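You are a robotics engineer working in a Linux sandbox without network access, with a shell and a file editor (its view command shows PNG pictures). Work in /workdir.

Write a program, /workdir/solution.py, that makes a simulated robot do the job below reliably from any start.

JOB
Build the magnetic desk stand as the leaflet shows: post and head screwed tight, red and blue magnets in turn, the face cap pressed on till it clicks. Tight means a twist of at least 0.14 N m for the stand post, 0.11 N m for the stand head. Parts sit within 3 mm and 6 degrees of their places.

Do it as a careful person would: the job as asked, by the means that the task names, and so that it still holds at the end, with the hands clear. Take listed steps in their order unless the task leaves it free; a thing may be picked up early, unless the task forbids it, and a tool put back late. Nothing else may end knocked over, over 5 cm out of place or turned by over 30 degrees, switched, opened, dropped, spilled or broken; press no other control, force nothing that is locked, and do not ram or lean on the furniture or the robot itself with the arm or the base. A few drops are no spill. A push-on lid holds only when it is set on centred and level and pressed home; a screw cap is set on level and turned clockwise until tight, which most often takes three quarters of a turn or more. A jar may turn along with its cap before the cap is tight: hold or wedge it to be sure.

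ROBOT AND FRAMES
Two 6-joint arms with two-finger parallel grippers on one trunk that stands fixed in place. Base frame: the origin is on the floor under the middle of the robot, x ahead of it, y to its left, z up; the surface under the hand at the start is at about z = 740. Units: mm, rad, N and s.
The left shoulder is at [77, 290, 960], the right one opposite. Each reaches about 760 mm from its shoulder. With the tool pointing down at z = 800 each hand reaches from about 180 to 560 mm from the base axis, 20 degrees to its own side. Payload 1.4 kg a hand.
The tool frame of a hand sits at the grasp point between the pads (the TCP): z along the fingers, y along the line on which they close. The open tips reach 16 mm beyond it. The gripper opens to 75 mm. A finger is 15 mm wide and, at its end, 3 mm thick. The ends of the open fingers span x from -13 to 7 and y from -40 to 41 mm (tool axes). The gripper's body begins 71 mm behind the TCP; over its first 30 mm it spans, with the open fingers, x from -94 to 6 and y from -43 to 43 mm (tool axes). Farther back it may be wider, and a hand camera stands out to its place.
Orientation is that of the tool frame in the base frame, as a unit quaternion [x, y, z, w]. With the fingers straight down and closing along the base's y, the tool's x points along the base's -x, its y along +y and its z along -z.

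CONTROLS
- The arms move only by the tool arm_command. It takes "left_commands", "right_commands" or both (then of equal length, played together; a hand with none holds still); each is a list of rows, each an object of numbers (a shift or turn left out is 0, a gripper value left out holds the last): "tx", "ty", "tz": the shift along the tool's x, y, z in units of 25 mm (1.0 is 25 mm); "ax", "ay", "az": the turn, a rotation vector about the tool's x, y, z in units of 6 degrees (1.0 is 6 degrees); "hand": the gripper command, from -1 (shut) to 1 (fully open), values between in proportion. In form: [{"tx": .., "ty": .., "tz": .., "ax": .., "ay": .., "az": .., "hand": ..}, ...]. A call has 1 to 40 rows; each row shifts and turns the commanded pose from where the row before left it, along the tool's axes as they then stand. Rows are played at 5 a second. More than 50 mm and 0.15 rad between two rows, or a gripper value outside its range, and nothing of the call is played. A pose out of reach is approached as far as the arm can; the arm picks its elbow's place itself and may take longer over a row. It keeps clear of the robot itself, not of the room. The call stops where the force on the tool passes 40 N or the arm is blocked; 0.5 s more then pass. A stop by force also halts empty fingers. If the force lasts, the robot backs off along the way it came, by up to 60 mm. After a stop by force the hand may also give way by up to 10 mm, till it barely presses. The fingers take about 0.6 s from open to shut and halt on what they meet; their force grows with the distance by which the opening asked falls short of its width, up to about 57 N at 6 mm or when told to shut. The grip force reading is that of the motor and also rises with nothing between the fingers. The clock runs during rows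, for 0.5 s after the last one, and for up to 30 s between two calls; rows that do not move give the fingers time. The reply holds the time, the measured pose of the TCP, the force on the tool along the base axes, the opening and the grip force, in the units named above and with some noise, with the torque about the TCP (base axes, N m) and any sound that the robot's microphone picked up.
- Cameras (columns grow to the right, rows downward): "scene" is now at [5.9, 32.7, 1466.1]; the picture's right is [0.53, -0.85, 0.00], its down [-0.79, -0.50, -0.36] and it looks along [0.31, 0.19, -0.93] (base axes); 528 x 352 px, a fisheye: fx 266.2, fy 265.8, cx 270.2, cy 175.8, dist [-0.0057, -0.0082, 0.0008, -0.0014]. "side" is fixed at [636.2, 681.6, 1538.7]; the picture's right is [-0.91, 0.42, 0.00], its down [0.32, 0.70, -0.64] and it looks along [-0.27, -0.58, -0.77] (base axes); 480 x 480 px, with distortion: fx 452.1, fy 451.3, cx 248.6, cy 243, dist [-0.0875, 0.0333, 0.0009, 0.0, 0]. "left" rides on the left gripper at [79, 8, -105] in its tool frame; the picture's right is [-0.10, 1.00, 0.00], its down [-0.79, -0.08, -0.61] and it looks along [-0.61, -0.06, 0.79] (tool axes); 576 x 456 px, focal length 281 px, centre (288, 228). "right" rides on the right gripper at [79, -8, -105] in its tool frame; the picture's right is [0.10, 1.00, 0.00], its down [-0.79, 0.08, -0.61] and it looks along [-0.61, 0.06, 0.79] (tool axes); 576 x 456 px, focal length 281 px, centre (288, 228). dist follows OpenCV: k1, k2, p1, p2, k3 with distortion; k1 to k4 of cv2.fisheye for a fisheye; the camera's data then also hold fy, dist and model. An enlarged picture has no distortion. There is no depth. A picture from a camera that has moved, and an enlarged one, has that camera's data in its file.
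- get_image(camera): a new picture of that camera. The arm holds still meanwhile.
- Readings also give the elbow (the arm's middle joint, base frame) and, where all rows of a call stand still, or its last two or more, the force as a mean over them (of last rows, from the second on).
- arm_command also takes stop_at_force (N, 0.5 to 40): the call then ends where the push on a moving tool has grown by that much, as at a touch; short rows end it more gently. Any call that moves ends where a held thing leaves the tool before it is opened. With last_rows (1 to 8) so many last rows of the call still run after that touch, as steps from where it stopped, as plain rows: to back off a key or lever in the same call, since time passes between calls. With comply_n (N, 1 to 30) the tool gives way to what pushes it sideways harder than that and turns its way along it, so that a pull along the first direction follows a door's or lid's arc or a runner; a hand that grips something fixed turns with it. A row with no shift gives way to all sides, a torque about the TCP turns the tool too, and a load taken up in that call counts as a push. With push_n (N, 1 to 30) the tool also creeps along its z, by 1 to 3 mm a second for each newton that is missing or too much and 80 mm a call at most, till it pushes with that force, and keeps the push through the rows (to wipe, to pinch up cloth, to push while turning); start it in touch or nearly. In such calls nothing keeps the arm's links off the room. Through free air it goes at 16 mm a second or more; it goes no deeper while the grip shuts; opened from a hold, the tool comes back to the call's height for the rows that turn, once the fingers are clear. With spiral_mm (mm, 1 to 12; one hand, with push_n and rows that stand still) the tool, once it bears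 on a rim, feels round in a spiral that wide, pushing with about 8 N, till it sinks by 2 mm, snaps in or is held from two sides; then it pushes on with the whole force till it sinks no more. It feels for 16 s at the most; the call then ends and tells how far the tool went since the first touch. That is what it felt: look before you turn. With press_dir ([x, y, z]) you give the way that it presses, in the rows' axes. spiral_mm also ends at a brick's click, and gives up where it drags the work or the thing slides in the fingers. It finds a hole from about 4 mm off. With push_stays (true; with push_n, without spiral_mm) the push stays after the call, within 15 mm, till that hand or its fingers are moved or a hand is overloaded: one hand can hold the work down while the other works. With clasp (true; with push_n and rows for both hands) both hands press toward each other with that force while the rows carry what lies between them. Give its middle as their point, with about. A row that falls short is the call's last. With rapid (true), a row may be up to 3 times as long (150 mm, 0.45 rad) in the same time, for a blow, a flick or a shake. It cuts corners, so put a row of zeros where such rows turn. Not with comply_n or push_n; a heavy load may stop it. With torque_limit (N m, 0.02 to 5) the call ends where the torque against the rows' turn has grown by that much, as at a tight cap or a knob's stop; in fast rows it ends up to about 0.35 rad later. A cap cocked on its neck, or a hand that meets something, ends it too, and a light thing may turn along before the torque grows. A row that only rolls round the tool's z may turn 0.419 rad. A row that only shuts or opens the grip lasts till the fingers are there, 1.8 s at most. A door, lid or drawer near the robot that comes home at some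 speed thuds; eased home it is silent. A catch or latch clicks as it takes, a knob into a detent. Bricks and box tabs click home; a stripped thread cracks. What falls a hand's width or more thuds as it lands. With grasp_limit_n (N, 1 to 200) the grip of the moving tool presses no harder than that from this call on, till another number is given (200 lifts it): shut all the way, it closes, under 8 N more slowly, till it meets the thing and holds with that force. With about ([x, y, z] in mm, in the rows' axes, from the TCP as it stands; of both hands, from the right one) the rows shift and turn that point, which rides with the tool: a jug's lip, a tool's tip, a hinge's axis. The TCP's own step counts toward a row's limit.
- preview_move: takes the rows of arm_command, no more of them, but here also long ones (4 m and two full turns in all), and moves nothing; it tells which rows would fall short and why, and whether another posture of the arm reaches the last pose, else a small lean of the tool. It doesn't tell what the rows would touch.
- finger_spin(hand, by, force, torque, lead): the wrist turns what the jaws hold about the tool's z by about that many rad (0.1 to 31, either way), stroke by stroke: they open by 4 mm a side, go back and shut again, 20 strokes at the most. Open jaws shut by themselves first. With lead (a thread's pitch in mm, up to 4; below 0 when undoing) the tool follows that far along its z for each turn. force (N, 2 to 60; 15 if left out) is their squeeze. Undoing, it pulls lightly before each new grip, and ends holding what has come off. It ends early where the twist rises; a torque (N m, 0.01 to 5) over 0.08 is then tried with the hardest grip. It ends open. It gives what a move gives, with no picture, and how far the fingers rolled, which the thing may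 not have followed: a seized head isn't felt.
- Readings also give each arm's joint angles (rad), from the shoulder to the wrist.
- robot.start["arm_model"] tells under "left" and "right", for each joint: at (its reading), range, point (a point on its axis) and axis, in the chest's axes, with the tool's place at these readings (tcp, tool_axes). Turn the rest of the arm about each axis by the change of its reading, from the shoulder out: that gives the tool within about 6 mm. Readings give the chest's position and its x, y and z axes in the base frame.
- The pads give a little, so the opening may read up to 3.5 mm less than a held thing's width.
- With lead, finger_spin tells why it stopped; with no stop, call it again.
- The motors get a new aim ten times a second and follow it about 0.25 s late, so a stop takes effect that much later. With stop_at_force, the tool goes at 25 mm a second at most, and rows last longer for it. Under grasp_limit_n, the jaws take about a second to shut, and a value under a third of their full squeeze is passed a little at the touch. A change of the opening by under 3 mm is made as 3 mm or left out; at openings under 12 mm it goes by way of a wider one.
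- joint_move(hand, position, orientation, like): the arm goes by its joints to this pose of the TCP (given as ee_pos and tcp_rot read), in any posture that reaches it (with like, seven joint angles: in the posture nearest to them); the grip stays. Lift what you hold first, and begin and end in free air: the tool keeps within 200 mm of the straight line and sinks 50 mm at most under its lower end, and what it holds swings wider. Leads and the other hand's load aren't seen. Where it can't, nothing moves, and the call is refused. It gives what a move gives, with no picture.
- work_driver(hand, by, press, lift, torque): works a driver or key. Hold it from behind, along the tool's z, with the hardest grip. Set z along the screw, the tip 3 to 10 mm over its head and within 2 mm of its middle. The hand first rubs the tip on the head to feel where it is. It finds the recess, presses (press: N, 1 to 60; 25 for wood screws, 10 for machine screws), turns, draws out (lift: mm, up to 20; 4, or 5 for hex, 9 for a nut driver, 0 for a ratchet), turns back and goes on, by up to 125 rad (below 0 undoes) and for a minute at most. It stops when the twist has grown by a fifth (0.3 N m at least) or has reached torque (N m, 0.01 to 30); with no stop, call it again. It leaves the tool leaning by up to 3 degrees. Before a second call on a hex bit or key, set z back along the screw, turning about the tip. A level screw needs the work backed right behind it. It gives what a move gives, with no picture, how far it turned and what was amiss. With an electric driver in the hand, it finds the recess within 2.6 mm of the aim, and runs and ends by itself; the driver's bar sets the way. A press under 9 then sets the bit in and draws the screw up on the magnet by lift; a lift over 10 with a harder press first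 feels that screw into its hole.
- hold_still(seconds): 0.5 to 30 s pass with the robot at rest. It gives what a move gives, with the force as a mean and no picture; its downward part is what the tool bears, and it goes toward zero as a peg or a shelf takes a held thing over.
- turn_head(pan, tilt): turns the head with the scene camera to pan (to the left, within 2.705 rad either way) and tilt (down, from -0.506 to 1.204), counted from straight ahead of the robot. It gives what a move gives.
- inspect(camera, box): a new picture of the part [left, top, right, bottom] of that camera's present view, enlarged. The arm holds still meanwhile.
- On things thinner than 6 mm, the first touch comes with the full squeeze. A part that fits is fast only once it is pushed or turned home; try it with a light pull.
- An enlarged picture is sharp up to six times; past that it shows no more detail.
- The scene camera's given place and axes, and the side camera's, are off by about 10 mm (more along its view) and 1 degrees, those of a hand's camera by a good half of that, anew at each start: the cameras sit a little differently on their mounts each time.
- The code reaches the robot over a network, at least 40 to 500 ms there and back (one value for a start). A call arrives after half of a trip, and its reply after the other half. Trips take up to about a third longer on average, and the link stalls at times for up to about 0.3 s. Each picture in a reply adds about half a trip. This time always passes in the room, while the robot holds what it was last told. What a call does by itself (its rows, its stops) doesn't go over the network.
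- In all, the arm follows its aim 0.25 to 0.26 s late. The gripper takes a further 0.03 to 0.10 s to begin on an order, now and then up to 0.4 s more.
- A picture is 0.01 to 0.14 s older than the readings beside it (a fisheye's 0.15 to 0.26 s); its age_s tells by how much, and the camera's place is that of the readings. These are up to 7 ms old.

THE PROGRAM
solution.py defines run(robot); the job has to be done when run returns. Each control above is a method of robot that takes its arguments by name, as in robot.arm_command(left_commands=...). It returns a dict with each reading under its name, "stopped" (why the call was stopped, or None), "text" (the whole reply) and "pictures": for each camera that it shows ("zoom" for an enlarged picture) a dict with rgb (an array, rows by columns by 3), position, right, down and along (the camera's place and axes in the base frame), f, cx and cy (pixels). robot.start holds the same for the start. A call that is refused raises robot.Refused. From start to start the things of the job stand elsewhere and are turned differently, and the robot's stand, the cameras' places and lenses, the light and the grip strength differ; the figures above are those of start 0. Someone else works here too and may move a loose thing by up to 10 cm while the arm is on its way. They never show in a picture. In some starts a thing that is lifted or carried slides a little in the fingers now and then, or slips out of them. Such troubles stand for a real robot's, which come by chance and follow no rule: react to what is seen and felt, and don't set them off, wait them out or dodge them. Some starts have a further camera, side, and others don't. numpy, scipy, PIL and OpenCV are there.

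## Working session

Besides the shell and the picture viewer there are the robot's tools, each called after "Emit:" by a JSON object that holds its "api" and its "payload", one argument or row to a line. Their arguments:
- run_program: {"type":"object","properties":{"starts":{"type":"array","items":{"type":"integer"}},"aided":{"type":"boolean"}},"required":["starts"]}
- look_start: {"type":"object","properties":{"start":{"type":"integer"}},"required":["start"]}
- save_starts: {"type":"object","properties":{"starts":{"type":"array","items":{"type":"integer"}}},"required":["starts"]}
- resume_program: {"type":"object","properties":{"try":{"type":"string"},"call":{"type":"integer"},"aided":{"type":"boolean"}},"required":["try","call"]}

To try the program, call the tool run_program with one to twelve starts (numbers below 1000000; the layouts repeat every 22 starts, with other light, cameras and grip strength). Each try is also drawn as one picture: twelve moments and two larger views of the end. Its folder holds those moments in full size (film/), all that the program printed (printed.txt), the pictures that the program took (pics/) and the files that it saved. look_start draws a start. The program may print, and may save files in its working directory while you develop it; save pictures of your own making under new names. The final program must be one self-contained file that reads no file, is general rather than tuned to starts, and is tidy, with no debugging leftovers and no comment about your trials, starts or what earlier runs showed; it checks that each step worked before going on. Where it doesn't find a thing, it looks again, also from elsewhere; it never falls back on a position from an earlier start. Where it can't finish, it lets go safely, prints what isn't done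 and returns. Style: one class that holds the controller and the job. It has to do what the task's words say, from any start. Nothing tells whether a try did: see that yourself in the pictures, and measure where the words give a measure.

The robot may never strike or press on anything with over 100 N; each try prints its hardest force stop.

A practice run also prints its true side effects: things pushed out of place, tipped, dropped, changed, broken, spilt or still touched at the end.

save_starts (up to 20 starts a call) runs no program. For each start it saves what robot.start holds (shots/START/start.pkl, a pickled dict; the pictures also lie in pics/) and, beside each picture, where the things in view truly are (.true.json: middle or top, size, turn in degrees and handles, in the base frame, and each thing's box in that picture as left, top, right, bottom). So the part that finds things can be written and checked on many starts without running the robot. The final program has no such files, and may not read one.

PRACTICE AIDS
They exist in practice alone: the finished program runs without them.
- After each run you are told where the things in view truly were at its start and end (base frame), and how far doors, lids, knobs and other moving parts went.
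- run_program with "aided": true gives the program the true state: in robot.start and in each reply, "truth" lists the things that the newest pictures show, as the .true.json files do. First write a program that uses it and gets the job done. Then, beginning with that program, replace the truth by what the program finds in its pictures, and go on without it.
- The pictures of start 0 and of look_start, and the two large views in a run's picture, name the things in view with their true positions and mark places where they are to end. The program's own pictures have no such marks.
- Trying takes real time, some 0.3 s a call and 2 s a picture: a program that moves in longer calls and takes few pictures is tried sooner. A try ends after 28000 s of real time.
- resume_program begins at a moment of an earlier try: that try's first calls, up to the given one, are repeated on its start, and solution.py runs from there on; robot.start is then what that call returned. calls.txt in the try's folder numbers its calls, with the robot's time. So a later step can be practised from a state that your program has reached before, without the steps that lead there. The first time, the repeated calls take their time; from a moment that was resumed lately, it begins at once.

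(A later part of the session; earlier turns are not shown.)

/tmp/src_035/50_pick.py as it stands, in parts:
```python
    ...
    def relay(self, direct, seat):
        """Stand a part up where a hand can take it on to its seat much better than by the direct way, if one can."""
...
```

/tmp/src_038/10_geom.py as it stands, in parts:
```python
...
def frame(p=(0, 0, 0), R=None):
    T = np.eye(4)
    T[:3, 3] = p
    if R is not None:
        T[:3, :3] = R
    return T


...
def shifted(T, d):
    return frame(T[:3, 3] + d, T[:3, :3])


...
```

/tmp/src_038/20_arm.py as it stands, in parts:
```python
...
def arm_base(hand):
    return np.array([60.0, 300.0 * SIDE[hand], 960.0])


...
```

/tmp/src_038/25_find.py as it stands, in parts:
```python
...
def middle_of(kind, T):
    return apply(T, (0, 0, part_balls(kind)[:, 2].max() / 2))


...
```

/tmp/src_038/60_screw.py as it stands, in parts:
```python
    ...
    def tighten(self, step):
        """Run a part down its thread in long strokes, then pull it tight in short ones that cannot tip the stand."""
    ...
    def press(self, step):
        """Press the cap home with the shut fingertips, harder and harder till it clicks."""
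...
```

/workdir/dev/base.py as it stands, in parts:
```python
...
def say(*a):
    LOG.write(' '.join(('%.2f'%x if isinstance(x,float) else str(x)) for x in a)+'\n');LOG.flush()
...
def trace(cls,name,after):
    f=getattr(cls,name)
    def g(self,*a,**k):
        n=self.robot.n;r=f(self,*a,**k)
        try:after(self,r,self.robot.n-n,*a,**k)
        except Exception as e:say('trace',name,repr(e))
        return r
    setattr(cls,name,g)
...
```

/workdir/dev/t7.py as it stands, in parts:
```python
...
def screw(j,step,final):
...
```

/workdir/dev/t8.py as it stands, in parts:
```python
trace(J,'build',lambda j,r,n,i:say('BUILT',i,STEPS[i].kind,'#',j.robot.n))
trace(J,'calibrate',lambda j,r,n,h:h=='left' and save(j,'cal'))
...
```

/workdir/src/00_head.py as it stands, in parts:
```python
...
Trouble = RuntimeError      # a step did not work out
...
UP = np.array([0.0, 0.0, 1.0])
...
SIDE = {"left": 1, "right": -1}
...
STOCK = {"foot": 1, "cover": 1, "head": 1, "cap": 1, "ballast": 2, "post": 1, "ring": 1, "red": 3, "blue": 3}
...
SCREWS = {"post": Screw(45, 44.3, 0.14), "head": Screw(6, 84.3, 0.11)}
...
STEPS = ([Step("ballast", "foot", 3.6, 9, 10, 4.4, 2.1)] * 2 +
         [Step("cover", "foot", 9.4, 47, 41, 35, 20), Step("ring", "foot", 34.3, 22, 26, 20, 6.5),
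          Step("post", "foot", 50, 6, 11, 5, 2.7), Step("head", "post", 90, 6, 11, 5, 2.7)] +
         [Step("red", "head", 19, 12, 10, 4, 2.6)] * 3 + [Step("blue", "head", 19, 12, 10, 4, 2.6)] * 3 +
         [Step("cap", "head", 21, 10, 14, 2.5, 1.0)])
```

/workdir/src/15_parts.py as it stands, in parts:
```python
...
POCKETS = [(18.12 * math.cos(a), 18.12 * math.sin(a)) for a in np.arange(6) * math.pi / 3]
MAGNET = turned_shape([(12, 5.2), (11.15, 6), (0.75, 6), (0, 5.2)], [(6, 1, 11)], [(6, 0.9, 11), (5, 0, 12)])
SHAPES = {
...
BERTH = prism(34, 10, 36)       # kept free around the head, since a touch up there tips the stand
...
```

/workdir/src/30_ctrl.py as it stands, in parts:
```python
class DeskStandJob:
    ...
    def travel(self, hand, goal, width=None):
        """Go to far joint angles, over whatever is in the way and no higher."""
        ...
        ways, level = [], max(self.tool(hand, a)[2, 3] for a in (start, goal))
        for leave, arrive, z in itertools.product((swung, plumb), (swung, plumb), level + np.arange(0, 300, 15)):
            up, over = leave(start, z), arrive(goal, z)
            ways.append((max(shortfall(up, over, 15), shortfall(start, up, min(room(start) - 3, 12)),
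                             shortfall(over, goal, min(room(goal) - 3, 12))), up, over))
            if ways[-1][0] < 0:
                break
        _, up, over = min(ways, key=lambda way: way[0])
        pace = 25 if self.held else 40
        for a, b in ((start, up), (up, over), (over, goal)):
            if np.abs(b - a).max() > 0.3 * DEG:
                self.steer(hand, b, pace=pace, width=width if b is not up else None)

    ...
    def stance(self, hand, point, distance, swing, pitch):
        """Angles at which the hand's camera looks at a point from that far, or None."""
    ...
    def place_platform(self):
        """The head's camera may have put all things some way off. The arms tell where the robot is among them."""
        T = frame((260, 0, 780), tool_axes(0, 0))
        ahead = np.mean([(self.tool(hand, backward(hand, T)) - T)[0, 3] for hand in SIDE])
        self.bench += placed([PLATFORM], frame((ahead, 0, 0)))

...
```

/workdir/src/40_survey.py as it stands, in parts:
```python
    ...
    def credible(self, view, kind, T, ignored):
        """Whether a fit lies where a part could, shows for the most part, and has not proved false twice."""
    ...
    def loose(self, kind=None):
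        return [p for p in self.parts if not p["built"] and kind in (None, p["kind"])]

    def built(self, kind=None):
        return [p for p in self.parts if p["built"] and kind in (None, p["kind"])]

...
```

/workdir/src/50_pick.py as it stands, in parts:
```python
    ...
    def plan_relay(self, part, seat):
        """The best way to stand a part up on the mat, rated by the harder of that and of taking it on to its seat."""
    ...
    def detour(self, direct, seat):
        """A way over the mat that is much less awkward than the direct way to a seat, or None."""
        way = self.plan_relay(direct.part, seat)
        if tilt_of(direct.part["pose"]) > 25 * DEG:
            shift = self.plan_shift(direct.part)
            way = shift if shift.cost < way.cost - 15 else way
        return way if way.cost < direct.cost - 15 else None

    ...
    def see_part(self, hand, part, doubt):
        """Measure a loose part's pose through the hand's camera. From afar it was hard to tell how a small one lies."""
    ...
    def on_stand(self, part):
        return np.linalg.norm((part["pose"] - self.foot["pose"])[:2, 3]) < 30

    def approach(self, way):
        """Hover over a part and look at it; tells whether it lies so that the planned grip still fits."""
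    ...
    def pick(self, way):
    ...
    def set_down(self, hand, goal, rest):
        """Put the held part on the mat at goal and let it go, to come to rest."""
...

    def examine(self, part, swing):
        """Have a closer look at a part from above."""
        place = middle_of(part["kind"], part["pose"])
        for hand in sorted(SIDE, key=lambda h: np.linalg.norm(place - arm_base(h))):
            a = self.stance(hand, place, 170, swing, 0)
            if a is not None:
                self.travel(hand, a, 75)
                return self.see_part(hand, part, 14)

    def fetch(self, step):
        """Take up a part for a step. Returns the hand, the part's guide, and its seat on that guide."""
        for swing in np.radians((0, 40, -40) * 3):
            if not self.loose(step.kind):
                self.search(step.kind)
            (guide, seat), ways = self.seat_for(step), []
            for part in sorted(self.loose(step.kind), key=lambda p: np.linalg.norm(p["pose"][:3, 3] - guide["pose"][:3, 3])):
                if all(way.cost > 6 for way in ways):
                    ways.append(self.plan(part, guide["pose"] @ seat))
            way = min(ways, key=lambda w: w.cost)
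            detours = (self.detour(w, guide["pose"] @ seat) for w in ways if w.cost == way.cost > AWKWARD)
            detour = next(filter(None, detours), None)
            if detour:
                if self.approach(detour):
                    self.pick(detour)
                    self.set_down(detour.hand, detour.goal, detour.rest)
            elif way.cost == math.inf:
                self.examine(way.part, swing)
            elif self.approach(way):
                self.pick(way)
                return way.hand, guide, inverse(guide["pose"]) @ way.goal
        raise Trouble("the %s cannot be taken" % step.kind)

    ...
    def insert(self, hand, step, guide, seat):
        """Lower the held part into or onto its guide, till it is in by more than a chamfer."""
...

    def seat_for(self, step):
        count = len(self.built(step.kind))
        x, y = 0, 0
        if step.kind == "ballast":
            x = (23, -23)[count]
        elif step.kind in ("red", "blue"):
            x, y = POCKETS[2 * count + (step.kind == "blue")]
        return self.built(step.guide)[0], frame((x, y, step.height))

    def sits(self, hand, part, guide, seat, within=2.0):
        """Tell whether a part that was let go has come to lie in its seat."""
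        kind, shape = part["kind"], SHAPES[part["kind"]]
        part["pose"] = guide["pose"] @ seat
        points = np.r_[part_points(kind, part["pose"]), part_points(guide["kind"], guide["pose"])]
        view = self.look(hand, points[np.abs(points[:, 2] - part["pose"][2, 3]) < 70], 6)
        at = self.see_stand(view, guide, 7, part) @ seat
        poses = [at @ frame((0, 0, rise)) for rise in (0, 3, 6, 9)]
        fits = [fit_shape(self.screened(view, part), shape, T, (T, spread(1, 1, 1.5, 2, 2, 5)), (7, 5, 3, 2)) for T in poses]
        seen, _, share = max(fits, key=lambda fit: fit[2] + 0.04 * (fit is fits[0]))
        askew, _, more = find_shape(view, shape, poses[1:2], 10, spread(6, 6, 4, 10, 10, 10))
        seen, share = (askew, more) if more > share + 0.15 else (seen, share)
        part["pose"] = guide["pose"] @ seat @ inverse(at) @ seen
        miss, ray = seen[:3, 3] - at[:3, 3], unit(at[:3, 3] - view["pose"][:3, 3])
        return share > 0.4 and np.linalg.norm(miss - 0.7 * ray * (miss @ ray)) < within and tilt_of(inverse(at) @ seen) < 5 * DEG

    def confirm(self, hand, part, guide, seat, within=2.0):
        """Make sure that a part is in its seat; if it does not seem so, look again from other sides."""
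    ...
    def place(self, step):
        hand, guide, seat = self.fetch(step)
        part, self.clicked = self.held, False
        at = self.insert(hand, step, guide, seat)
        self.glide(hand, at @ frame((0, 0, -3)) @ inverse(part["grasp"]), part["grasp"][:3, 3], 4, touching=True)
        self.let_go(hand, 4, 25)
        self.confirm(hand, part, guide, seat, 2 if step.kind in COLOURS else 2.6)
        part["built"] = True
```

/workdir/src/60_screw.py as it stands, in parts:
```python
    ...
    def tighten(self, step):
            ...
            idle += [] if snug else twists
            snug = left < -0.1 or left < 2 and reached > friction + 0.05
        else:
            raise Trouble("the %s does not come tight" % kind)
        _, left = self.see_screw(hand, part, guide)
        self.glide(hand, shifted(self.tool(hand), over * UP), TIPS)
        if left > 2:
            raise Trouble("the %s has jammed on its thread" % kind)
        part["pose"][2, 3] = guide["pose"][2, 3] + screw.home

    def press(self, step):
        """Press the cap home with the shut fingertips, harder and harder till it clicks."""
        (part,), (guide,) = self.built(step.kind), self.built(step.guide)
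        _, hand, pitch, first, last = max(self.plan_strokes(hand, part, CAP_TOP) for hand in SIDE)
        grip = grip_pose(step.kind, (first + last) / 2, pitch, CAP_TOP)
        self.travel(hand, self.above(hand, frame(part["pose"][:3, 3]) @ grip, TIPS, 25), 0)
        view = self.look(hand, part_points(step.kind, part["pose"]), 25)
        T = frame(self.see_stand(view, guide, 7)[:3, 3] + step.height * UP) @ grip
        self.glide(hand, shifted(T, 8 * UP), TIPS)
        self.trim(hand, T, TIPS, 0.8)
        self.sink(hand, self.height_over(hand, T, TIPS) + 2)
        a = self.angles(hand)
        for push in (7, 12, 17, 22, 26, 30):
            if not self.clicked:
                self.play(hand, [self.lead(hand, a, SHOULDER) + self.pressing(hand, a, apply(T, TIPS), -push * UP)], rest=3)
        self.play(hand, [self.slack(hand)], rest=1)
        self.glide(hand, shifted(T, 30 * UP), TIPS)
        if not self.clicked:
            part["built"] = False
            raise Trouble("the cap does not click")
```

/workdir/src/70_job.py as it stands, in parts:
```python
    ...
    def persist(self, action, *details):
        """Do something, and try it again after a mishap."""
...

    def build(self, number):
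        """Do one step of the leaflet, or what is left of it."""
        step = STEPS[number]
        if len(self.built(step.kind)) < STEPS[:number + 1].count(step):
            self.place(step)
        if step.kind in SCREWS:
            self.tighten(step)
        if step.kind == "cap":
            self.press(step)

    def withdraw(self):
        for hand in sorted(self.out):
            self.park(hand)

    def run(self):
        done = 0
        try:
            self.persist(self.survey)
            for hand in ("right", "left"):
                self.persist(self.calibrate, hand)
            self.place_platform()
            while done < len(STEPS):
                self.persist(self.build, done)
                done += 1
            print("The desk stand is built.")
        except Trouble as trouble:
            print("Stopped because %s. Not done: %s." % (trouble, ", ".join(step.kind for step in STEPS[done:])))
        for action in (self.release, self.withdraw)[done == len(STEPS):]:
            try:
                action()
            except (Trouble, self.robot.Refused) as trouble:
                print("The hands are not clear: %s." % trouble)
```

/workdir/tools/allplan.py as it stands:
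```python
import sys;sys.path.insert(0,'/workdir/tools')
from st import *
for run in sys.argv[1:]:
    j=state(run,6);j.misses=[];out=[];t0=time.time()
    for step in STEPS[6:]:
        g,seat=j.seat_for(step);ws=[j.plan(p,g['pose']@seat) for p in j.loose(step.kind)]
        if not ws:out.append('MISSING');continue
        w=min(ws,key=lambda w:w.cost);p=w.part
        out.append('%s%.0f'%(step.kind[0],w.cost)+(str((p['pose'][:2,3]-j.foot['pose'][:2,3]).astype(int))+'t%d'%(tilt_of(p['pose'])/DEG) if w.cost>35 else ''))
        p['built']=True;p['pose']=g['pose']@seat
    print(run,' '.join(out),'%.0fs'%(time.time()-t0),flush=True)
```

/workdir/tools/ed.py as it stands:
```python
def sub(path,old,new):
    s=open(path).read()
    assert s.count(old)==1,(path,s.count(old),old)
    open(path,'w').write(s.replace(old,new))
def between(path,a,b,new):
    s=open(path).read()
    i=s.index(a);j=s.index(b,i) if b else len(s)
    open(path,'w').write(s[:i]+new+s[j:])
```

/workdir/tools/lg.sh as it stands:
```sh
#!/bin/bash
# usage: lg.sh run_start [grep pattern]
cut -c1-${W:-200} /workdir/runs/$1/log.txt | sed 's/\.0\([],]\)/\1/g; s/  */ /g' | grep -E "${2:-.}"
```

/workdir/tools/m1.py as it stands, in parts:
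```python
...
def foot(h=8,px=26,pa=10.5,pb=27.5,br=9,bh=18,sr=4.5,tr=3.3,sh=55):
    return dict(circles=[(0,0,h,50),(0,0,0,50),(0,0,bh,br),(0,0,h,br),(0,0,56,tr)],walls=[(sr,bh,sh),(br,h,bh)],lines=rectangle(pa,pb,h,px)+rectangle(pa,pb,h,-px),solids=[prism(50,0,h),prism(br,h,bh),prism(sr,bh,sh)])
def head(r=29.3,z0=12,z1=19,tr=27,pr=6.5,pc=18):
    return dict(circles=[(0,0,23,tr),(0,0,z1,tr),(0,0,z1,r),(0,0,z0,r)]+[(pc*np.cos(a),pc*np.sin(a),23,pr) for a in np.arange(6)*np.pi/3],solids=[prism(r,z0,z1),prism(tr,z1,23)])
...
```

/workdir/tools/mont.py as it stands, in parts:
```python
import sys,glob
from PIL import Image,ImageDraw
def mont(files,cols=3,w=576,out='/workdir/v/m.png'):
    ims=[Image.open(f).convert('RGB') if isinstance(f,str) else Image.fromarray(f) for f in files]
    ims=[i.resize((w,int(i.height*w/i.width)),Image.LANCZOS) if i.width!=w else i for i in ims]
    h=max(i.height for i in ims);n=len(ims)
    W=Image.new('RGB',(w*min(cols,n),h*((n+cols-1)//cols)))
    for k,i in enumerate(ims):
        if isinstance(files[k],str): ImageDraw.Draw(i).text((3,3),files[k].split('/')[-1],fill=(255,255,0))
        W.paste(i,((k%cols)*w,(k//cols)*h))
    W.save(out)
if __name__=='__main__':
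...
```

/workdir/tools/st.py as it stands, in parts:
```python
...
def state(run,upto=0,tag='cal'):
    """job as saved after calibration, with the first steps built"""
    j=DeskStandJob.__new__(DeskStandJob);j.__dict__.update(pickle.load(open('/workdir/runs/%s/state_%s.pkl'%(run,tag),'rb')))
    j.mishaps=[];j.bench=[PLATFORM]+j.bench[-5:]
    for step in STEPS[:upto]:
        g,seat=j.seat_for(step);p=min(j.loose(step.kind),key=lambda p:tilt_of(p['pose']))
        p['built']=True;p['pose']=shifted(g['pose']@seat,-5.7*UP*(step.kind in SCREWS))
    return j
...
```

```bash
cd /workdir && cat > /tmp/e.py <<'E'
import sys;sys.path.insert(0,'/workdir/tools')
from ed import *
C='src/30_ctrl.py';P='src/50_pick.py';S='src/40_survey.py';J='src/70_job.py';H='src/00_head.py'
sub(P,'''            if detour:
                if self.approach(detour):
                    self.pick(detour)
                    self.set_down(detour.hand, detour.goal, detour.rest)
''','''            if detour:
                self.relay(detour)
''')
sub(P,'''    def examine(self''','''    def relay(self, way):
        if way.hand and self.approach(way):
            self.pick(way)
            self.set_down(way.hand, way.goal, way.rest)

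    def examine(self''')
between(P,'''    def seat_for(self''','''    def sits(''','''    def seat_for(self, step):
        """The part that guides a step's part, and the first of its seats that is still free."""
        (guide,), taken = self.built(step.guide), [p["seat"][:2, 3] for p in self.built(step.kind)]
        free = [xy for xy in SEATS.get(step.kind, [(0, 0)]) if all(np.linalg.norm(xy - other) > 9 for other in taken)]
        return guide, frame((*free[0], step.height))

''')
sub('src/15_parts.py','''MAGNET = ''','''SEATS = {"ballast": [(23, 0), (-23, 0)], "red": POCKETS[::2], "blue": POCKETS[1::2]}
MAGNET = ''')
sub(P,'''        part["built"] = True
''','''        part["built"], part["seat"] = True, seat
''')
between(J,'''    def build(self''','''    def withdraw''','''    def make_room(self):
        """Move those magnets aside that a hand could not take later without brushing the stand."""
        for part in self.loose("red") + self.loose("blue"):
            if np.linalg.norm((part["pose"] - self.foot["pose"])[:2, 3]) < ELBOW_ROOM:
                self.relay(self.plan_relay(part, shifted(self.foot["pose"], 148 * UP)))

    def check_magnets(self):
        """Make sure that all magnets still sit in their pockets before the cap hides them."""
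        (head,), hand = self.built("head"), min(self.out, default=None)
        if not any(self.on_stand(cap) for cap in self.loose("cap")):
            hand = hand or self.hover(head["pose"][:3, 3] + 25 * UP)
            for part in self.built("red") + self.built("blue"):
                part["built"] = False
                self.confirm(hand, part, head, part["seat"])
                part["built"] = True

    def steps_left(self):
        done = [p["kind"] for p in self.built() if p["kind"] not in (*SCREWS, "cap") or p.get("fast")]
        return [step for i, step in enumerate(STEPS) if STEPS[:i + 1].count(step) > done.count(step.kind)]

    def advance(self):
        """Do the next step of the leaflet, or what is left of it."""
        step = self.steps_left()[0]
        if len(self.built(step.kind)) < STOCK[step.kind]:
            if step.kind == "post" and not self.mishaps:
                self.make_room()
            if step.kind == "cap":
                self.check_magnets()
            self.place(step)
        if step.kind in SCREWS:
            self.tighten(step)
        if step.kind == "cap":
            self.press(step)

''')
between(J,'''    def run(self''',None,'''    def run(self):
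        try:
            self.persist(self.survey)
            for hand in ("right", "left"):
                self.persist(self.calibrate, hand)
            self.place_platform()
            for _ in range(2 * len(STEPS)):
                if self.steps_left():
                    self.persist(self.advance)
        except Trouble as trouble:
            print("Stopped because %s." % trouble)
        left = [step.kind for step in self.steps_left()]
        print("Not done: %s." % ", ".join(left) if left else "The desk stand is built.")
        for action in (self.release, self.withdraw) if left else (self.withdraw,):
            try:
                action()
            except (Trouble, self.robot.Refused) as trouble:
                print("The hands are not clear: %s." % trouble)
''')
between(P,'''    def examine(self''','''    def fetch(''','''    def hover(self, place, swing=0.0):
        """Bring the camera of the nearest hand that can do so over a place. Returns that hand."""
        for hand in sorted(SIDE, key=lambda h: np.linalg.norm(place - arm_base(h))):
            a = self.stance(hand, place, 170, swing, 0)
            if a is not None:
                self.travel(hand, a, 75)
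                return hand
        raise Trouble("no hand can look there")

''')
sub(P,'''                self.examine(way.part, swing)
''','''                self.see_part(self.hover(middle_of(step.kind, way.part["pose"]), swing), way.part, 14)
''')
sub('src/60_screw.py','''        part["pose"][2, 3] = guide["pose"][2, 3] + screw.home
''','''        part["pose"][2, 3], part["fast"] = guide["pose"][2, 3] + screw.home, True
''')
sub('src/60_screw.py','''        if not self.clicked:
            part["built"] = False
            raise''','''        part["built"] = part["fast"] = self.clicked
        if not self.clicked:
            raise''')
sub(H,'''PEGS =''','''ELBOW_ROOM = 87.5         # the head's radius, half the gripper's width and a margin
PEGS =''')
sub(C,'''        pace = 25 if self.held else 40
        for a, b in ((start, up), (up, over), (over, goal)):
''','''        for a, b, pace in ((start, up, 25), (up, over, 25 if self.held else 40), (over, goal, 20)):
''')
sub('dev/base.py','''trace(J,'build',lambda j,r,n,i:say('BUILT',i,STEPS[i].kind,'#',j.robot.n))''','''trace(J,'advance',lambda j,r,n:say('BUILT',12-len(j.steps_left()),STEPS[12-len(j.steps_left())].kind,'#',j.robot.n))''')
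sub('tools/st.py',"j.mishaps=[];","j.mishaps=[];j.misses=[];")
sub('tools/st.py',"p['built']=True;","p['built']=True;p['seat']=seat;")
sub('tools/odd.py',"p['built']=True;","p['built']=True;p['seat']=seat;")
sub('tools/allplan.py',"p['built']=True;","p['built']=True;p['seat']=seat;")
E
python3 /tmp/e.py && ./build.sh dev/base.py dev/t8.py && grep -n "examine" src/*.py dev/base.py
```

```text
Traceback (most recent call last):
  File "/tmp/e.py", line 110, in <module>
    sub('dev/base.py','''trace(J,'build',lambda j,r,n,i:say('BUILT',i,STEPS[i].kind,'#',j.robot.n))''','''trace(J,'advance',lambda j,r,n:say('BUILT',12-len(j.steps_left()),STEPS[12-len(j.steps_left())].kind,'#',j.robot.n))''')
    ~~~^^^^^^^^^^^^^^^^^^^^^^^^^^^^^^^^^^^^^^^^^^^^^^^^^^^^^^^^^^^^^^^^^^^^^^^^^^^^^^^^^^^^^^^^^^^^^^^^^^^^^^^^^^^^^^^^^^^^^^^^^^^^^^^^^^^^^^^^^^^^^^^^^^^^^^^^^^^^^^^^^^^^^^^^^^^^^^^^^^^^^^^^^^^^^^^^^^^^^^^^^^^^^^^^^^^^^^^^^^^
  File "/workdir/tools/ed.py", line 3, in sub
    assert s.count(old)==1,(path,s.count(old),old)
           ^^^^^^^^^^^^^^^
AssertionError: ('dev/base.py', 0, "trace(J,'build',lambda j,r,n,i:say('BUILT',i,STEPS[i].kind,'#',j.robot.n))")
```

```bash
cd /workdir && cat > /tmp/e.py <<'E'
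import sys;sys.path.insert(0,'/workdir/tools')
from ed import *
J='src/70_job.py'
sub('dev/t8.py','''trace(J,'build',lambda j,r,n,i:say('BUILT',i,STEPS[i].kind,'#',j.robot.n))''','''trace(J,'advance',lambda j,r,n:say('BUILT',12-len(j.steps_left()),STEPS[12-len(j.steps_left())].kind,'#',j.robot.n))''')
sub('tools/st.py',"j.mishaps=[];","j.mishaps=[];j.misses=[];")
sub('tools/st.py',"p['built']=True;","p['built']=True;p['seat']=seat;")
sub('tools/odd.py',"p['built']=True;","p['built']=True;p['seat']=seat;")
sub('tools/allplan.py',"p['built']=True;","p['built']=True;p['seat']=seat;")
sub(J,'''        (head,), hand = self.built("head"), min(self.out, default=None)
''','''        (head,) = self.built("head")
''')
sub(J,"hand = hand or self.hover","hand = self.hover")
E
python3 /tmp/e.py && ./build.sh dev/base.py dev/t8.py && grep -n "examine" src/*.py dev/base.py
```

```text
(no output)
```

Emit:
{"api": "run_program", "payload": {
  "starts": [40,41,42,43,48,53]
}}

```text
start 40: the program ran to its end; ended at 2081 s after 942 calls; force stops 0; side effects: none; picture: runs/039_start40/film.png
truly, at the start (base frame, mm): ballast weight middle [295.0, 135.0, 759.0], turned -87.0 degrees; ballast weight middle [360.0, 135.0, 759.0], turned -94.0 degrees; foot cover middle [435.0, 303.0, 764.0], turned -15.0 degrees; trim ring middle [315.0, 265.0, 757.0], turned -90.0 degrees; red magnet middle [411.0, -179.0, 758.0], turned 71.0 degrees; blue magnet middle [522.0, 63.0, 758.0], turned -13.0 degrees; red magnet middle [324.0, -184.0, 758.0], turned 61.0 degrees; blue magnet middle [243.0, -149.0, 758.0], turned 64.0 degrees; red magnet middle [350.0, -266.0, 758.0], turned -90.0 degrees; blue magnet middle [290.0, -266.0, 758.0], turned -90.0 degrees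; stand post middle [465.0, 135.0, 800.0], turned -90.0 degrees; stand head middle [527.0, -174.0, 763.0], turned -68.0 degrees; face cap middle [500.0, -302.0, 760.0], turned 121.0 degrees; desk stand pallet middle [390.0, 0.0, 751.0], turned -90.0 degrees; stand foot middle [430.0, 0.0, 780.0], turned -90.0 degrees
truly, at the end (base frame, mm): ballast weight middle [395.0, 10.0, 763.0], turned -98.0 degrees; ballast weight middle [441.0, 5.0, 763.0], turned -98.0 degrees; foot cover middle [418.0, 8.0, 774.0], turned -71.0 degrees; trim ring middle [418.0, 8.0, 792.0], turned -119.0 degrees; red magnet middle [420.0, -10.0, 907.0], turned 94.0 degrees; blue magnet middle [404.0, -3.0, 907.0], turned -40.0 degrees; red magnet middle [403.0, 16.0, 907.0], turned 84.0 degrees; blue magnet middle [417.0, 25.0, 907.0], turned 138.0 degrees; red magnet middle [434.0, 17.0, 907.0], turned -57.0 degrees; blue magnet middle [435.0, 0.0, 907.0], turned 14.0 degrees; stand post middle [419.0, 7.0, 845.0], turned -134.0 degrees; stand head middle [419.0, 7.0, 894.0], turned -56.0 degrees; face cap middle [419.0, 7.0, 909.0], turned 158.0 degrees; blue t-shirt middle [557.0, 603.0, 784.0], its own corners (two of the hem, then the upper outer ends) [[463.0, 595.0, 743.0], [567.0, 621.0, 742.0], [476.0, 478.0, 752.0], [489.0, 662.0, 741.0]], the middle of its top edge [666.0, 571.0, 744.0], 12% lying open
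The desk stand is built.

start 41: the program ran to its end; ended at 2199 s after 943 calls; force stops 0; side effects: none; picture: runs/039_start41/film.png
truly, at the start (base frame, mm): ballast weight middle [345.0, 235.0, 759.0], turned -87.0 degrees; ballast weight middle [410.0, 235.0, 759.0], turned -94.0 degrees; foot cover middle [527.0, 412.0, 764.0], turned 5.0 degrees; trim ring middle [365.0, 365.0, 757.0], turned -90.0 degrees; red magnet middle [583.0, -66.0, 758.0], turned 171.0 degrees; blue magnet middle [304.0, 82.0, 758.0], turned 86.0 degrees; red magnet middle [295.0, 2.0, 758.0], turned 144.0 degrees; blue magnet middle [380.0, -59.0, 758.0], turned 40.0 degrees; red magnet middle [400.0, -166.0, 758.0], turned -90.0 degrees; blue magnet middle [340.0, -166.0, 758.0], turned -90.0 degrees; stand post middle [515.0, 235.0, 800.0], turned -90.0 degrees; stand head middle [484.0, -110.0, 763.0], turned -133.0 degrees; face cap middle [538.0, -205.0, 760.0], turned 61.0 degrees; desk stand pallet middle [440.0, 100.0, 751.0], turned -90.0 degrees; stand foot middle [480.0, 100.0, 780.0], turned -90.0 degrees
truly, at the end (base frame, mm): ballast weight middle [454.0, 102.0, 763.0], turned -98.0 degrees; ballast weight middle [500.0, 95.0, 763.0], turned -98.0 degrees; foot cover middle [478.0, 98.0, 774.0], turned -60.0 degrees; trim ring middle [478.0, 98.0, 792.0], turned -143.0 degrees; red magnet middle [494.0, 106.0, 907.0], turned 167.0 degrees; blue magnet middle [492.0, 88.0, 907.0], turned 132.0 degrees; red magnet middle [463.0, 109.0, 907.0], turned 176.0 degrees; blue magnet middle [461.0, 91.0, 907.0], turned 37.0 degrees; red magnet middle [476.0, 80.0, 907.0], turned -55.0 degrees; blue magnet middle [480.0, 116.0,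 907.0], turned -35.0 degrees; stand post middle [478.0, 99.0, 845.0], turned -130.0 degrees; stand head middle [478.0, 99.0, 894.0], turned -126.0 degrees; face cap middle [478.0, 99.0, 909.0], turned 101.0 degrees
The desk stand is built.

start 42: the program ran to its end; ended at 2257 s after 1003 calls; force stops 0; side effects: none; picture: runs/039_start42/film.png
truly, at the start (base frame, mm): ballast weight middle [395.0, 135.0, 759.0], turned -87.0 degrees; ballast weight middle [460.0, 135.0, 759.0], turned -94.0 degrees; foot cover middle [520.0, 355.0, 764.0], turned -154.0 degrees; trim ring middle [415.0, 265.0, 757.0], turned -90.0 degrees; red magnet middle [393.0, -25.0, 758.0], turned 155.0 degrees; blue magnet middle [627.0, -116.0, 758.0], turned -15.0 degrees; red magnet middle [614.0, -4.0, 758.0], turned -123.0 degrees; blue magnet middle [359.0, -30.0, 758.0], turned -148.0 degrees; red magnet middle [450.0, -266.0, 758.0], turned -90.0 degrees; blue magnet middle [390.0, -266.0, 758.0], turned -90.0 degrees; stand post middle [565.0, 135.0, 800.0], turned -90.0 degrees; stand head middle [476.0, -133.0, 763.0], turned 68.0 degrees; face cap middle [600.0, -313.0, 760.0], turned -65.0 degrees; desk stand pallet middle [490.0, 0.0, 751.0], turned -90.0 degrees; stand foot middle [530.0, 0.0, 780.0], turned -90.0 degrees
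truly, at the end (base frame, mm): ballast weight middle [493.0, 5.0, 763.0], turned -96.0 degrees; ballast weight middle [538.0, 0.0, 763.0], turned -96.0 degrees; foot cover middle [517.0, 2.0, 774.0], turned 127.0 degrees; trim ring middle [516.0, 1.0, 792.0], turned -103.0 degrees; red magnet middle [501.0, -9.0, 907.0], turned 170.0 degrees; blue magnet middle [530.0, 13.0, 907.0], turned -38.0 degrees; red magnet middle [513.0, 20.0, 907.0], turned -129.0 degrees; blue magnet middle [518.0, -16.0, 907.0], turned 178.0 degrees; red magnet middle [532.0, -5.0, 907.0], turned -67.0 degrees; blue magnet middle [499.0, 9.0, 907.0], turned -33.0 degrees; stand post middle [516.0, 2.0, 845.0], turned -125.0 degrees; stand head middle [516.0, 2.0, 894.0], turned 67.0 degrees; face cap middle [516.0, 2.0, 909.0], turned -22.0 degrees
The desk stand is built.

start 43: the program ran to its end; ended at 2131 s after 932 calls; force stops 0; side effects: none; picture: runs/039_start43/film.png
truly, at the start (base frame, mm): ballast weight middle [395.0, 85.0, 759.0], turned -87.0 degrees; ballast weight middle [460.0, 85.0, 759.0], turned -94.0 degrees; foot cover middle [546.0, 289.0, 764.0], turned 12.0 degrees; trim ring middle [415.0, 215.0, 757.0], turned -90.0 degrees; red magnet middle [348.0, -168.0, 758.0], turned 98.0 degrees; blue magnet middle [487.0, -201.0, 758.0], turned 139.0 degrees; red magnet middle [395.0, -115.0, 758.0], turned -49.0 degrees; blue magnet middle [552.0, -130.0, 758.0], turned 76.0 degrees; red magnet middle [450.0, -316.0, 758.0], turned -90.0 degrees; blue magnet middle [390.0, -316.0, 758.0], turned -90.0 degrees; stand post middle [565.0, 85.0, 800.0], turned -90.0 degrees; stand head middle [374.0, -49.0, 763.0], turned 178.0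 degrees; face cap middle [565.0, -315.0, 760.0], turned -90.0 degrees; desk stand pallet middle [490.0, -50.0, 751.0], turned -90.0 degrees; stand foot middle [530.0, -50.0, 780.0], turned -90.0 degrees
truly, at the end (base frame, mm): ballast weight middle [567.0, -50.0, 763.0], turned -114.0 degrees; ballast weight middle [527.0, -30.0, 763.0], turned -114.0 degrees; foot cover middle [548.0, -40.0, 774.0], turned -52.0 degrees; trim ring middle [547.0, -40.0, 792.0], turned -145.0 degrees; red magnet middle [538.0, -56.0, 907.0], turned 96.0 degrees; blue magnet middle [556.0, -57.0, 907.0], turned 146.0 degrees; red magnet middle [565.0, -42.0, 907.0], turned -83.0 degrees; blue magnet middle [557.0, -26.0, 907.0], turned 95.0 degrees; red magnet middle [540.0, -24.0, 907.0], turned -63.0 degrees; blue magnet middle [530.0, -40.0, 907.0], turned -52.0 degrees; stand post middle [547.0, -40.0, 845.0], turned -147.0 degrees; stand head middle [547.0, -40.0, 894.0], turned 147.0 degrees; face cap middle [547.0, -40.0, 909.0], turned -67.0 degrees
The desk stand is built.

start 48: the program ran to its end; ended at 2053 s after 939 calls; force stops 0; side effects: none; picture: runs/039_start48/film.png
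truly, at the start (base frame, mm): ballast weight middle [345.0, 185.0, 759.0], turned -87.0 degrees; ballast weight middle [410.0, 185.0, 759.0], turned -94.0 degrees; foot cover middle [458.0, 350.0, 764.0], turned -5.0 degrees; trim ring middle [365.0, 315.0, 757.0], turned -90.0 degrees; red magnet middle [301.0, -2.0, 758.0], turned 76.0 degrees; blue magnet middle [555.0, 2.0, 758.0], turned -70.0 degrees; red magnet middle [584.0, 68.0, 758.0], turned -68.0 degrees; blue magnet middle [370.0, -103.0, 758.0], turned -26.0 degrees; red magnet middle [400.0, -216.0, 758.0], turned -90.0 degrees; blue magnet middle [340.0, -216.0, 758.0], turned -90.0 degrees; stand post middle [515.0, 185.0, 800.0], turned -90.0 degrees; stand head middle [549.0, -128.0, 763.0], turned 178.0 degrees; face cap middle [538.0, -225.0, 760.0], turned -5.0 degrees; desk stand pallet middle [440.0, 50.0, 751.0], turned -90.0 degrees; stand foot middle [480.0, 50.0, 780.0], turned -90.0 degrees; desk stand leaflet middle [723.0, 96.0, 873.0], turned -95.0 degrees
truly, at the end (base frame, mm): ballast weight middle [457.0, 51.0, 763.0], turned -96.0 degrees; ballast weight middle [503.0, 46.0, 763.0], turned -96.0 degrees; foot cover middle [480.0, 49.0, 774.0], turned -59.0 degrees; trim ring middle [481.0, 49.0, 792.0], turned -128.0 degrees; red magnet middle [463.0, 54.0, 907.0], turned 110.0 degrees; blue magnet middle [476.0, 66.0, 907.0], turned -118.0 degrees; red magnet middle [493.0, 61.0, 907.0], turned -43.0 degrees; blue magnet middle [468.0, 36.0, 907.0], turned -11.0 degrees; red magnet middle [484.0, 31.0, 907.0], turned -68.0 degrees; blue magnet middle [498.0, 43.0, 907.0], turned -85.0 degrees; stand post middle [480.0, 49.0, 845.0], turned -124.0 degrees; stand head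 middle [480.0, 49.0, 894.0], turned -166.0 degrees; face cap middle [480.0, 49.0, 909.0], turned 25.0 degrees
The desk stand is built.

start 53: the program ran to its end; ended at 2048 s after 999 calls; force stops 0; side effects: none; picture: runs/039_start53/film.png
truly, at the start (base frame, mm): ballast weight middle [295.0, 185.0, 759.0], turned -87.0 degrees; ballast weight middle [360.0, 185.0, 759.0], turned -94.0 degrees; foot cover middle [418.0, 368.0, 764.0], turned 38.0 degrees; trim ring middle [315.0, 315.0, 757.0], turned -90.0 degrees; red magnet middle [496.0, -70.0, 758.0], turned -85.0 degrees; blue magnet middle [367.0, -122.0, 758.0], turned 5.0 degrees; red magnet middle [466.0, -35.0, 758.0], turned 15.0 degrees; blue magnet middle [247.0, -102.0, 758.0], turned 154.0 degrees; red magnet middle [350.0, -216.0, 758.0], turned -90.0 degrees; blue magnet middle [290.0, -216.0, 758.0], turned -90.0 degrees; stand post middle [465.0, 185.0, 800.0], turned -90.0 degrees; stand head middle [429.0, -126.0, 763.0], turned -51.0 degrees; face cap middle [520.0, -218.0, 760.0], turned -85.0 degrees; desk stand pallet middle [390.0, 50.0, 751.0], turned -90.0 degrees; stand foot middle [430.0, 50.0, 780.0], turned -90.0 degrees; desk stand leaflet middle [684.0, 69.0, 873.0], turned -94.0 degrees
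truly, at the end (base frame, mm): ballast weight middle [452.0, 47.0, 763.0], turned -96.0 degrees; ballast weight middle [406.0, 52.0, 763.0], turned -97.0 degrees; foot cover middle [429.0, 49.0, 774.0], turned -14.0 degrees; trim ring middle [429.0, 49.0, 792.0], turned -137.0 degrees; red magnet middle [413.0, 53.0, 907.0], turned -67.0 degrees; blue magnet middle [425.0, 66.0, 907.0], turned -8.0 degrees; red magnet middle [442.0, 62.0, 907.0], turned -28.0 degrees; blue magnet middle [418.0, 36.0, 907.0], turned 171.0 degrees; red magnet middle [435.0, 32.0, 907.0], turned -62.0 degrees; blue magnet middle [447.0, 44.0, 907.0], turned -134.0 degrees; stand post middle [430.0, 49.0, 845.0], turned -128.0 degrees; stand head middle [430.0, 49.0, 894.0], turned -44.0 degrees; face cap middle [430.0, 49.0, 909.0], turned -53.0 degrees; blue t-shirt middle [557.0, 653.0, 784.0], its own corners (two of the hem, then the upper outer ends) [[463.0, 645.0, 743.0], [567.0, 671.0, 742.0], [476.0, 528.0, 752.0], [489.0, 712.0, 741.0]], the middle of its top edge [666.0, 621.0, 744.0], 12% lying open
The desk stand is built.
```

```bash
cd /workdir && for s in 40 41 42 43 48 53; do echo == $s; W=170 tools/lg.sh 039_start$s 'TROUBLE|SETDOWN|SITS False|!call|PRESSED|p22'; done
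```

```text
== 40
 !call 129 arm_command stopped in row 6 (left hand): the held thing left the tool; the commanded pose is now the measured one ['stopped in row 6 (left hand): the held th
TROUBLE the arm did not get there: stopped in row 6 (left hand): the held thing left the tool; the commanded pose is now the measured one v33 ballast 0.76
 stroke 12 p22 27 21 26 30 /28 Fz 18 cop -16,-5 -12,-2 -9,1 -9,1 b [ 0.8 -0.4] at [442.6 0.3] left -0.1 # 438
 stroke 36 p22 8 6 7 4 4 3 4 5 4 10 11 13 /26 Fz 23 cop -38,24 -22,-3 3,0 b [0.5 0.5] at [435.6 -0.4] left -0.4 # 642
 stroke 36 p22 15 18 16 16 18 21 22 22 20 23 28 35 /26 Fz 21 cop -34,11 -22,-16 -1,0 b [0.5 0.5] at [435. -0.3] left -0.5 # 660
 !call 938 arm_command None ['heard: snap']
PRESSED 13 [[0.9, 0.4, 12.3], [-0.9, 0.3, 17.7], [-0.1, 1.3, 22.5]] v158 stand 0.75 head 0.77
== 41
 !call 94 arm_command stopped in row 7 (left hand): the held thing left the tool; the commanded pose is now the measured one ['stopped in row 7 (left hand): the held thi
TROUBLE the arm did not get there: stopped in row 7 (left hand): the held thing left the tool; the commanded pose is now the measured one v25 ballast 0.71
 !call 187 arm_command stopped in row 6 (left hand): the held thing left the tool; the commanded pose is now the measured one ['stopped in row 6 (left hand): the held th
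TROUBLE the arm did not get there: stopped in row 6 (left hand): the held thing left the tool; the commanded pose is now the measured one v41 cover 0.44
 stroke 36 p22 0 7 3 7 5 10 13 12 17 18 21 28 /29 Fz 20 cop -28,6 6,-16 -2,-1 b [-0.2 -0.1] at [469.9 103.1] left -0.6 # 462
 stroke 6 p22 32 32 /27 Fz 17 cop -8,13 -18,6 b [-0.1 -0.1] at [470.2 103.4] left -0.7 # 470
 stroke 15 p22 19 25 22 24 26 /25 Fz 17 cop -12,13 -13,13 -13,-1 6,-20 1,-13 b [-0.1 0.5] at [470.1 99.9] left -0.6 # 690
 !call 939 arm_command None ['heard: snap']
PRESSED 14 [[-0.6, 1.1, 6.6], [-0.9, 0.7, 11.8], [-1.8, -0.3, 17.8]] v156 stand 0.69 head 0.69
== 42
 !call 173 arm_command stopped in row 5 (left hand): the held thing left the tool; the commanded pose is now the measured one ['stopped in row 5 (left hand): the held th
TROUBLE the arm did not get there: stopped in row 5 (left hand): the held thing left the tool; the commanded pose is now the measured one v35 cover 0.46
TROUBLE the cover is not where it was v38 cover 0.22
TROUBLE the cover is not where it was v41 cover 0.19
TROUBLE the ring is not where it was v51 ring 0.12
SETDOWN left [ 398.85 -111.93 752. ] # 328
 stroke 6 p22 23 36 /29 Fz 17 cop -49,7 -31,-2 b [-0. -0.3] at [528.5 -13. ] left -0.0 # 530
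 stroke 27 p22 17 19 18 22 17 24 21 26 28 /27 Fz 23 cop -34,-19 -33,-13 10,0 b [-0.5 -0.1] at [525.5 -13.8] left 0.7 # 729
 !call 999 arm_command None ['heard: snap']
PRESSED 13 [[-1.3, 0.9, 8.1], [-0.8, 0.9, 13.4], [-1.8, -0.2, 19.7]] v164 stand 0.69 head 0.72
== 43
SETDOWN right [ 427.16 -168.3 752. ] # 239
 stroke 6 p22 32 39 /30 Fz 17 cop -16,14 -6,3 b [ 0.3 -0.6] at [539.7 -45.9] left -0.4 # 452
 stroke 24 p22 19 23 25 24 28 26 27 35 /28 Fz 22 cop -46,26 -8,0 26,7 10,-1 b [ 0.8 -0.4] at [544.4 -35.9] left 0.6 # 648
TROUBLE the fingers did not close on the red v101 red 0.76
TROUBLE the red is not where it was v104 red 0.09 red 0.08
 !call 928 arm_command None ['heard: snap']
PRESSED 12 [[-1.9, 0.1, 11.3], [-1.4, -0.1, 16.6], [-0.7, -0.5, 21.5]] v157 stand 0.79 head 0.80
== 48
 stroke 36 p22 5 4 5 9 5 8 7 7 10 13 13 20 /29 Fz 21 cop -17,-2 17,-5 3,-7 b [-0.8 -0.3] at [482. 36.2] left -0.5 # 434
 stroke 12 p22 25 24 34 31 /29 Fz 18 cop -18,10 -7,8 0,4 12,4 b [-0.5 -0.4] at [482.1 36.4] left -0.6 # 443
 stroke 36 p22 7 6 3 6 8 8 6 9 4 8 5 12 /26 Fz 22 cop -20,3 3,7 -2,-3 b [-0.7 0.1] at [482.1 33.5] left -0.5 # 644
 stroke 27 p22 12 13 15 18 21 24 26 26 27 /26 Fz 22 cop -22,1 -6,5 13,1 b [-0.7 0.1] at [481.5 33.9] left -0.7 # 658
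 !call 935 arm_command None ['heard: snap']
PRESSED 14 [[-2.7, 0.7, 6.7], [0.1, 0.1, 11.3], [-0.1, -0.3, 16.6]] v154 stand 0.67 head 0.68
== 53
TROUBLE the ballast is not where it was v26 ballast 0.18
 stroke 6 p22 26 35 /28 Fz 20 cop 1,1 7,0 b [ 0.4 -0.6] at [435.7 53.9] left -0.0 # 445
 stroke 36 p22 7 5 9 4 4 5 4 2 3 2 2 7 /25 Fz 21 cop -27,0 -2,-14 13,0 b [-0.2 0.7] at [433.4 50.7] left -0.3 # 649
 stroke 36 p22 4 6 6 3 6 7 7 4 6 2 5 5 /25 Fz 22 cop -26,10 3,-11 6,0 b [-0.1 0.6] at [433. 50.6] left -0.3 # 667
 stroke 36 p22 6 5 8 7 7 7 3 3 9 5 3 0 /25 Fz 22 cop -35,20 -1,-11 9,2 b [-0. 0.7] at [433.2 50.6] left -0.6 # 685
 stroke 36 p22 2 4 6 6 3 7 11 10 6 15 19 20 /25 Fz 20 cop -32,7 10,-5 7,7 b [0.2 0.5] at [432.7 49.8] left -0.6 # 703
 stroke 18 p22 21 19 19 21 25 26 /23 Fz 18 cop -26,5 -19,-4 -22,-5 b [0.1 0.5] at [432.9 50.5] left -0.9 # 715
 !call 995 arm_command None ['heard: snap']
PRESSED 13 [[-2.3, 1.7, 8.2], [-2, 1.7, 12.5], [0.6, 0, 17.8]] v157 stand 0.73 head 0.78
```

```bash
cd /workdir && W=260 tools/lg.sh 039_start42 . | sed -n '/BUILT 1 /,/BUILT 3/p' | cut -c1-130; W=260 tools/lg.sh 039_start43 . | grep -B4 -A8 "did not close" | cut -c1-200; R=runs/039_start42/v; python3 tools/mont.py 3 600 $R/037.jpg $R/038.jpg $R/041.jpg $R/043.jpg $R/044.jpg $R/045.jpg
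```

```text
BUILT 1 ballast # 154
 see v34 cover 0.41 [533.68 341.72 752.34] tilt 12.70
 see v35 cover 0.46 [534.36 344.93 752. ] tilt 13.20
PICK cover left cost 7.66 pitch 25 lean 0 at [529. 340. 751.] calls 14 open 25.00 grasp [11. -0. 31.37] # 172
 !call 173 arm_command stopped in row 5 (left hand): the held thing left the tool; the commanded pose is now the measured one ['st
TROUBLE the arm did not get there: stopped in row 5 (left hand): the held thing left the tool; the commanded pose is now the measu
STOCK v37 cover(530,-11) head(484,-144) cap(608,-325) post(574,123) ring(424,253) red(622,-16) red(458,-278) red(401,-36) blue(635
TROUBLE the cover is not where it was v38 cover 0.22
STOCK v40 cover(530,-11) head(484,-144) cap(608,-325) post(574,123) ring(424,253) red(622,-15) red(458,-278) red(401,-36) blue(635
TROUBLE the cover is not where it was v41 cover 0.19
STOCK v43 cover(526,339)t13 head(484,-144) cap(608,-325) post(574,123) ring(424,253) red(623,-15) red(458,-278) red(401,-36) blue(
 see v44 cover 0.46 [532.02 342.2 752.56] tilt 13.71
 see v45 cover 0.50 [531.91 343.33 752.47] tilt 13.72
PICK cover left cost 10.16 pitch 25 lean 0 at [526. 339. 752.] calls 9 open 24.40 grasp [10.67 0. 31.62] # 222
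 watch v46 cover 0.52 stand 0.51 foot 0.57 guide [-0. 0. 0.08] held [ 0.31 6.11 58.49 -0.55 -0.26 1.36] grasp [11.04 -0.16 31.29]
 watch v47 cover 0.52 stand 0.53 foot 0.63 guide [-0.02 0.05 0.56] held [ 1.12 -0.53 42.1 -1.4 0.29 -0.58] grasp [11.23 -0.21 30.9
 watch v48 cover 0.50 stand 0.58 foot 0.63 guide [-0.02 0.06 -0.3 ] held [-0.57 0.11 27.31 -0.76 1.46 -0.8 ] grasp [11.4 -0.24 30.
 wiggle 2 cover sank 16.4 of 7.8 [-2.2, 1.6, 0.6]
 watch v49 cover 0.54 stand 0.62 foot 0.62 guide [-0.01 0.1 -0.54] held [-0.65 0.06 11.44 0.53 2.12 -0.09] grasp [11.45 -0.2 30.5 
 release cover z 13.2 [-5.1, 2.8, 3.3]
SITS True cover v50 stand 0.47 foot 0.44 cover 0.46 [ 0.35 0.38 0.67 -0.34 0. -0.01] foot [537.29 -16.1 ] 0.37 []
BUILT 2 cover # 247
TROUBLE the ring is not where it was v51 ring 0.12
STOCK v53 head(484,-144) cap(608,-325) post(573,123) ring(504,210) red(622,-15) red(458,-278) red(401,-36) blue(636,-127) blue(398
 see v54 ring 0.71 [504.14 211.7 751.45] tilt 0.17
 see v55 ring 0.65 [503.68 210.43 751.34] tilt 0.16
PICK ring left cost 13.71 pitch 25 lean 0 at [504. 210. 751.] calls 8 open 22.60 grasp [ 4.26 0. 19.75] # 273
 watch v56 ring 0.77 stand 0.46 foot 0.55 guide [ 0.27 -0.3 -0.62] held [ 2.82 3.81 38.97 -0.52 -0.57 0.28] grasp [ 3.2 0.04 19.45
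 watch v57 ring 0.77 stand 0.45 foot 0.52 guide [ 0.04 -0.07 -0.1 ] held [ 3.1 -1.93 31.55 -1.27 -0.29 -0.38] grasp [ 3.16 0.01 19
 watch v58 ring 0.74 stand 0.46 foot 0.54 guide [ 0.06 -0.14 -1.35] held [-1.12 0.61 15.44 -0.35 1.34 -0.78] grasp [ 3.11 -0.01 19
 wiggle 1 ring sank 12.0 of 9.4 [-1.8, 1.1, 0.5]
 watch v59 ring 0.72 stand 0.44 foot 0.42 guide [ 0.09 -0.27 -1.38] held [-0.89 1. 3.6 -0.32 0.84 -0.5 ] grasp [ 3.05 -0.02 19.43]
 release ring z 32.9 [-3.2, 2, 1.5]
SITS True ring v60 stand 0.48 foot 0.50 ring 0.60 [ 0.43 0.52 -0.32 -0.3 -0.28 -0. ] foot [538.42 -15.26] 1.80 []
BUILT 3 ring # 302
 stroke 24 p22 19 23 25 24 28 26 27 35 /28 Fz 22 cop -46,26 -8,0 26,7 10,-1 b [ 0.8 -0.4] at [544.4 -35.9] left 0.6 # 648
BUILT 5 head # 651
 see v100 red 0.82 [ 447.79 -316.03 751.85] tilt 0.06
 see v101 red 0.76 [ 447.81 -314.12 752.03] tilt 0.06
TROUBLE the fingers did not close on the red v101 red 0.76
STOCK v103 cap(562,-312) red(391,-113) red(452,-315) red(345,-166) blue(484,-199) blue(432,-167) blue(387,-314) # 677
TROUBLE the red is not where it was v104 red 0.09 red 0.08
STOCK v106 cap(562,-312) red(367,-38) red(345,-166) red(452,-315) blue(484,-199) blue(432,-168) blue(387,-314) # 691
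 see v107 red 0.82 [369.65 -39.13 752.04] tilt 0.03
 see v108 red 0.75 [369.22 -39.09 752.1 ] tilt 0.07
PICK red right cost 14.78 pitch 35 lean 0 at [368. -39. 752.] calls 14 open 10.60 grasp [ 7.85 -0. 22.38] # 708
 watch v109 red 0.83 stand 0.87 head 0.87 guide [-0.03 0.05 -0.12] held [-7.56 -1.59 23.12 0.73 -1.15 0.15] grasp [ 7.55 -0.01 22.31]
 watch v110 red 0.75 stand 0.83 head 0.84 guide [-0.05 -0. 0.19] held [ 1.06 -0.1 7.33 0.88 -1.33 -0.07] grasp [ 7.51 -0.02 22.3 ]
```

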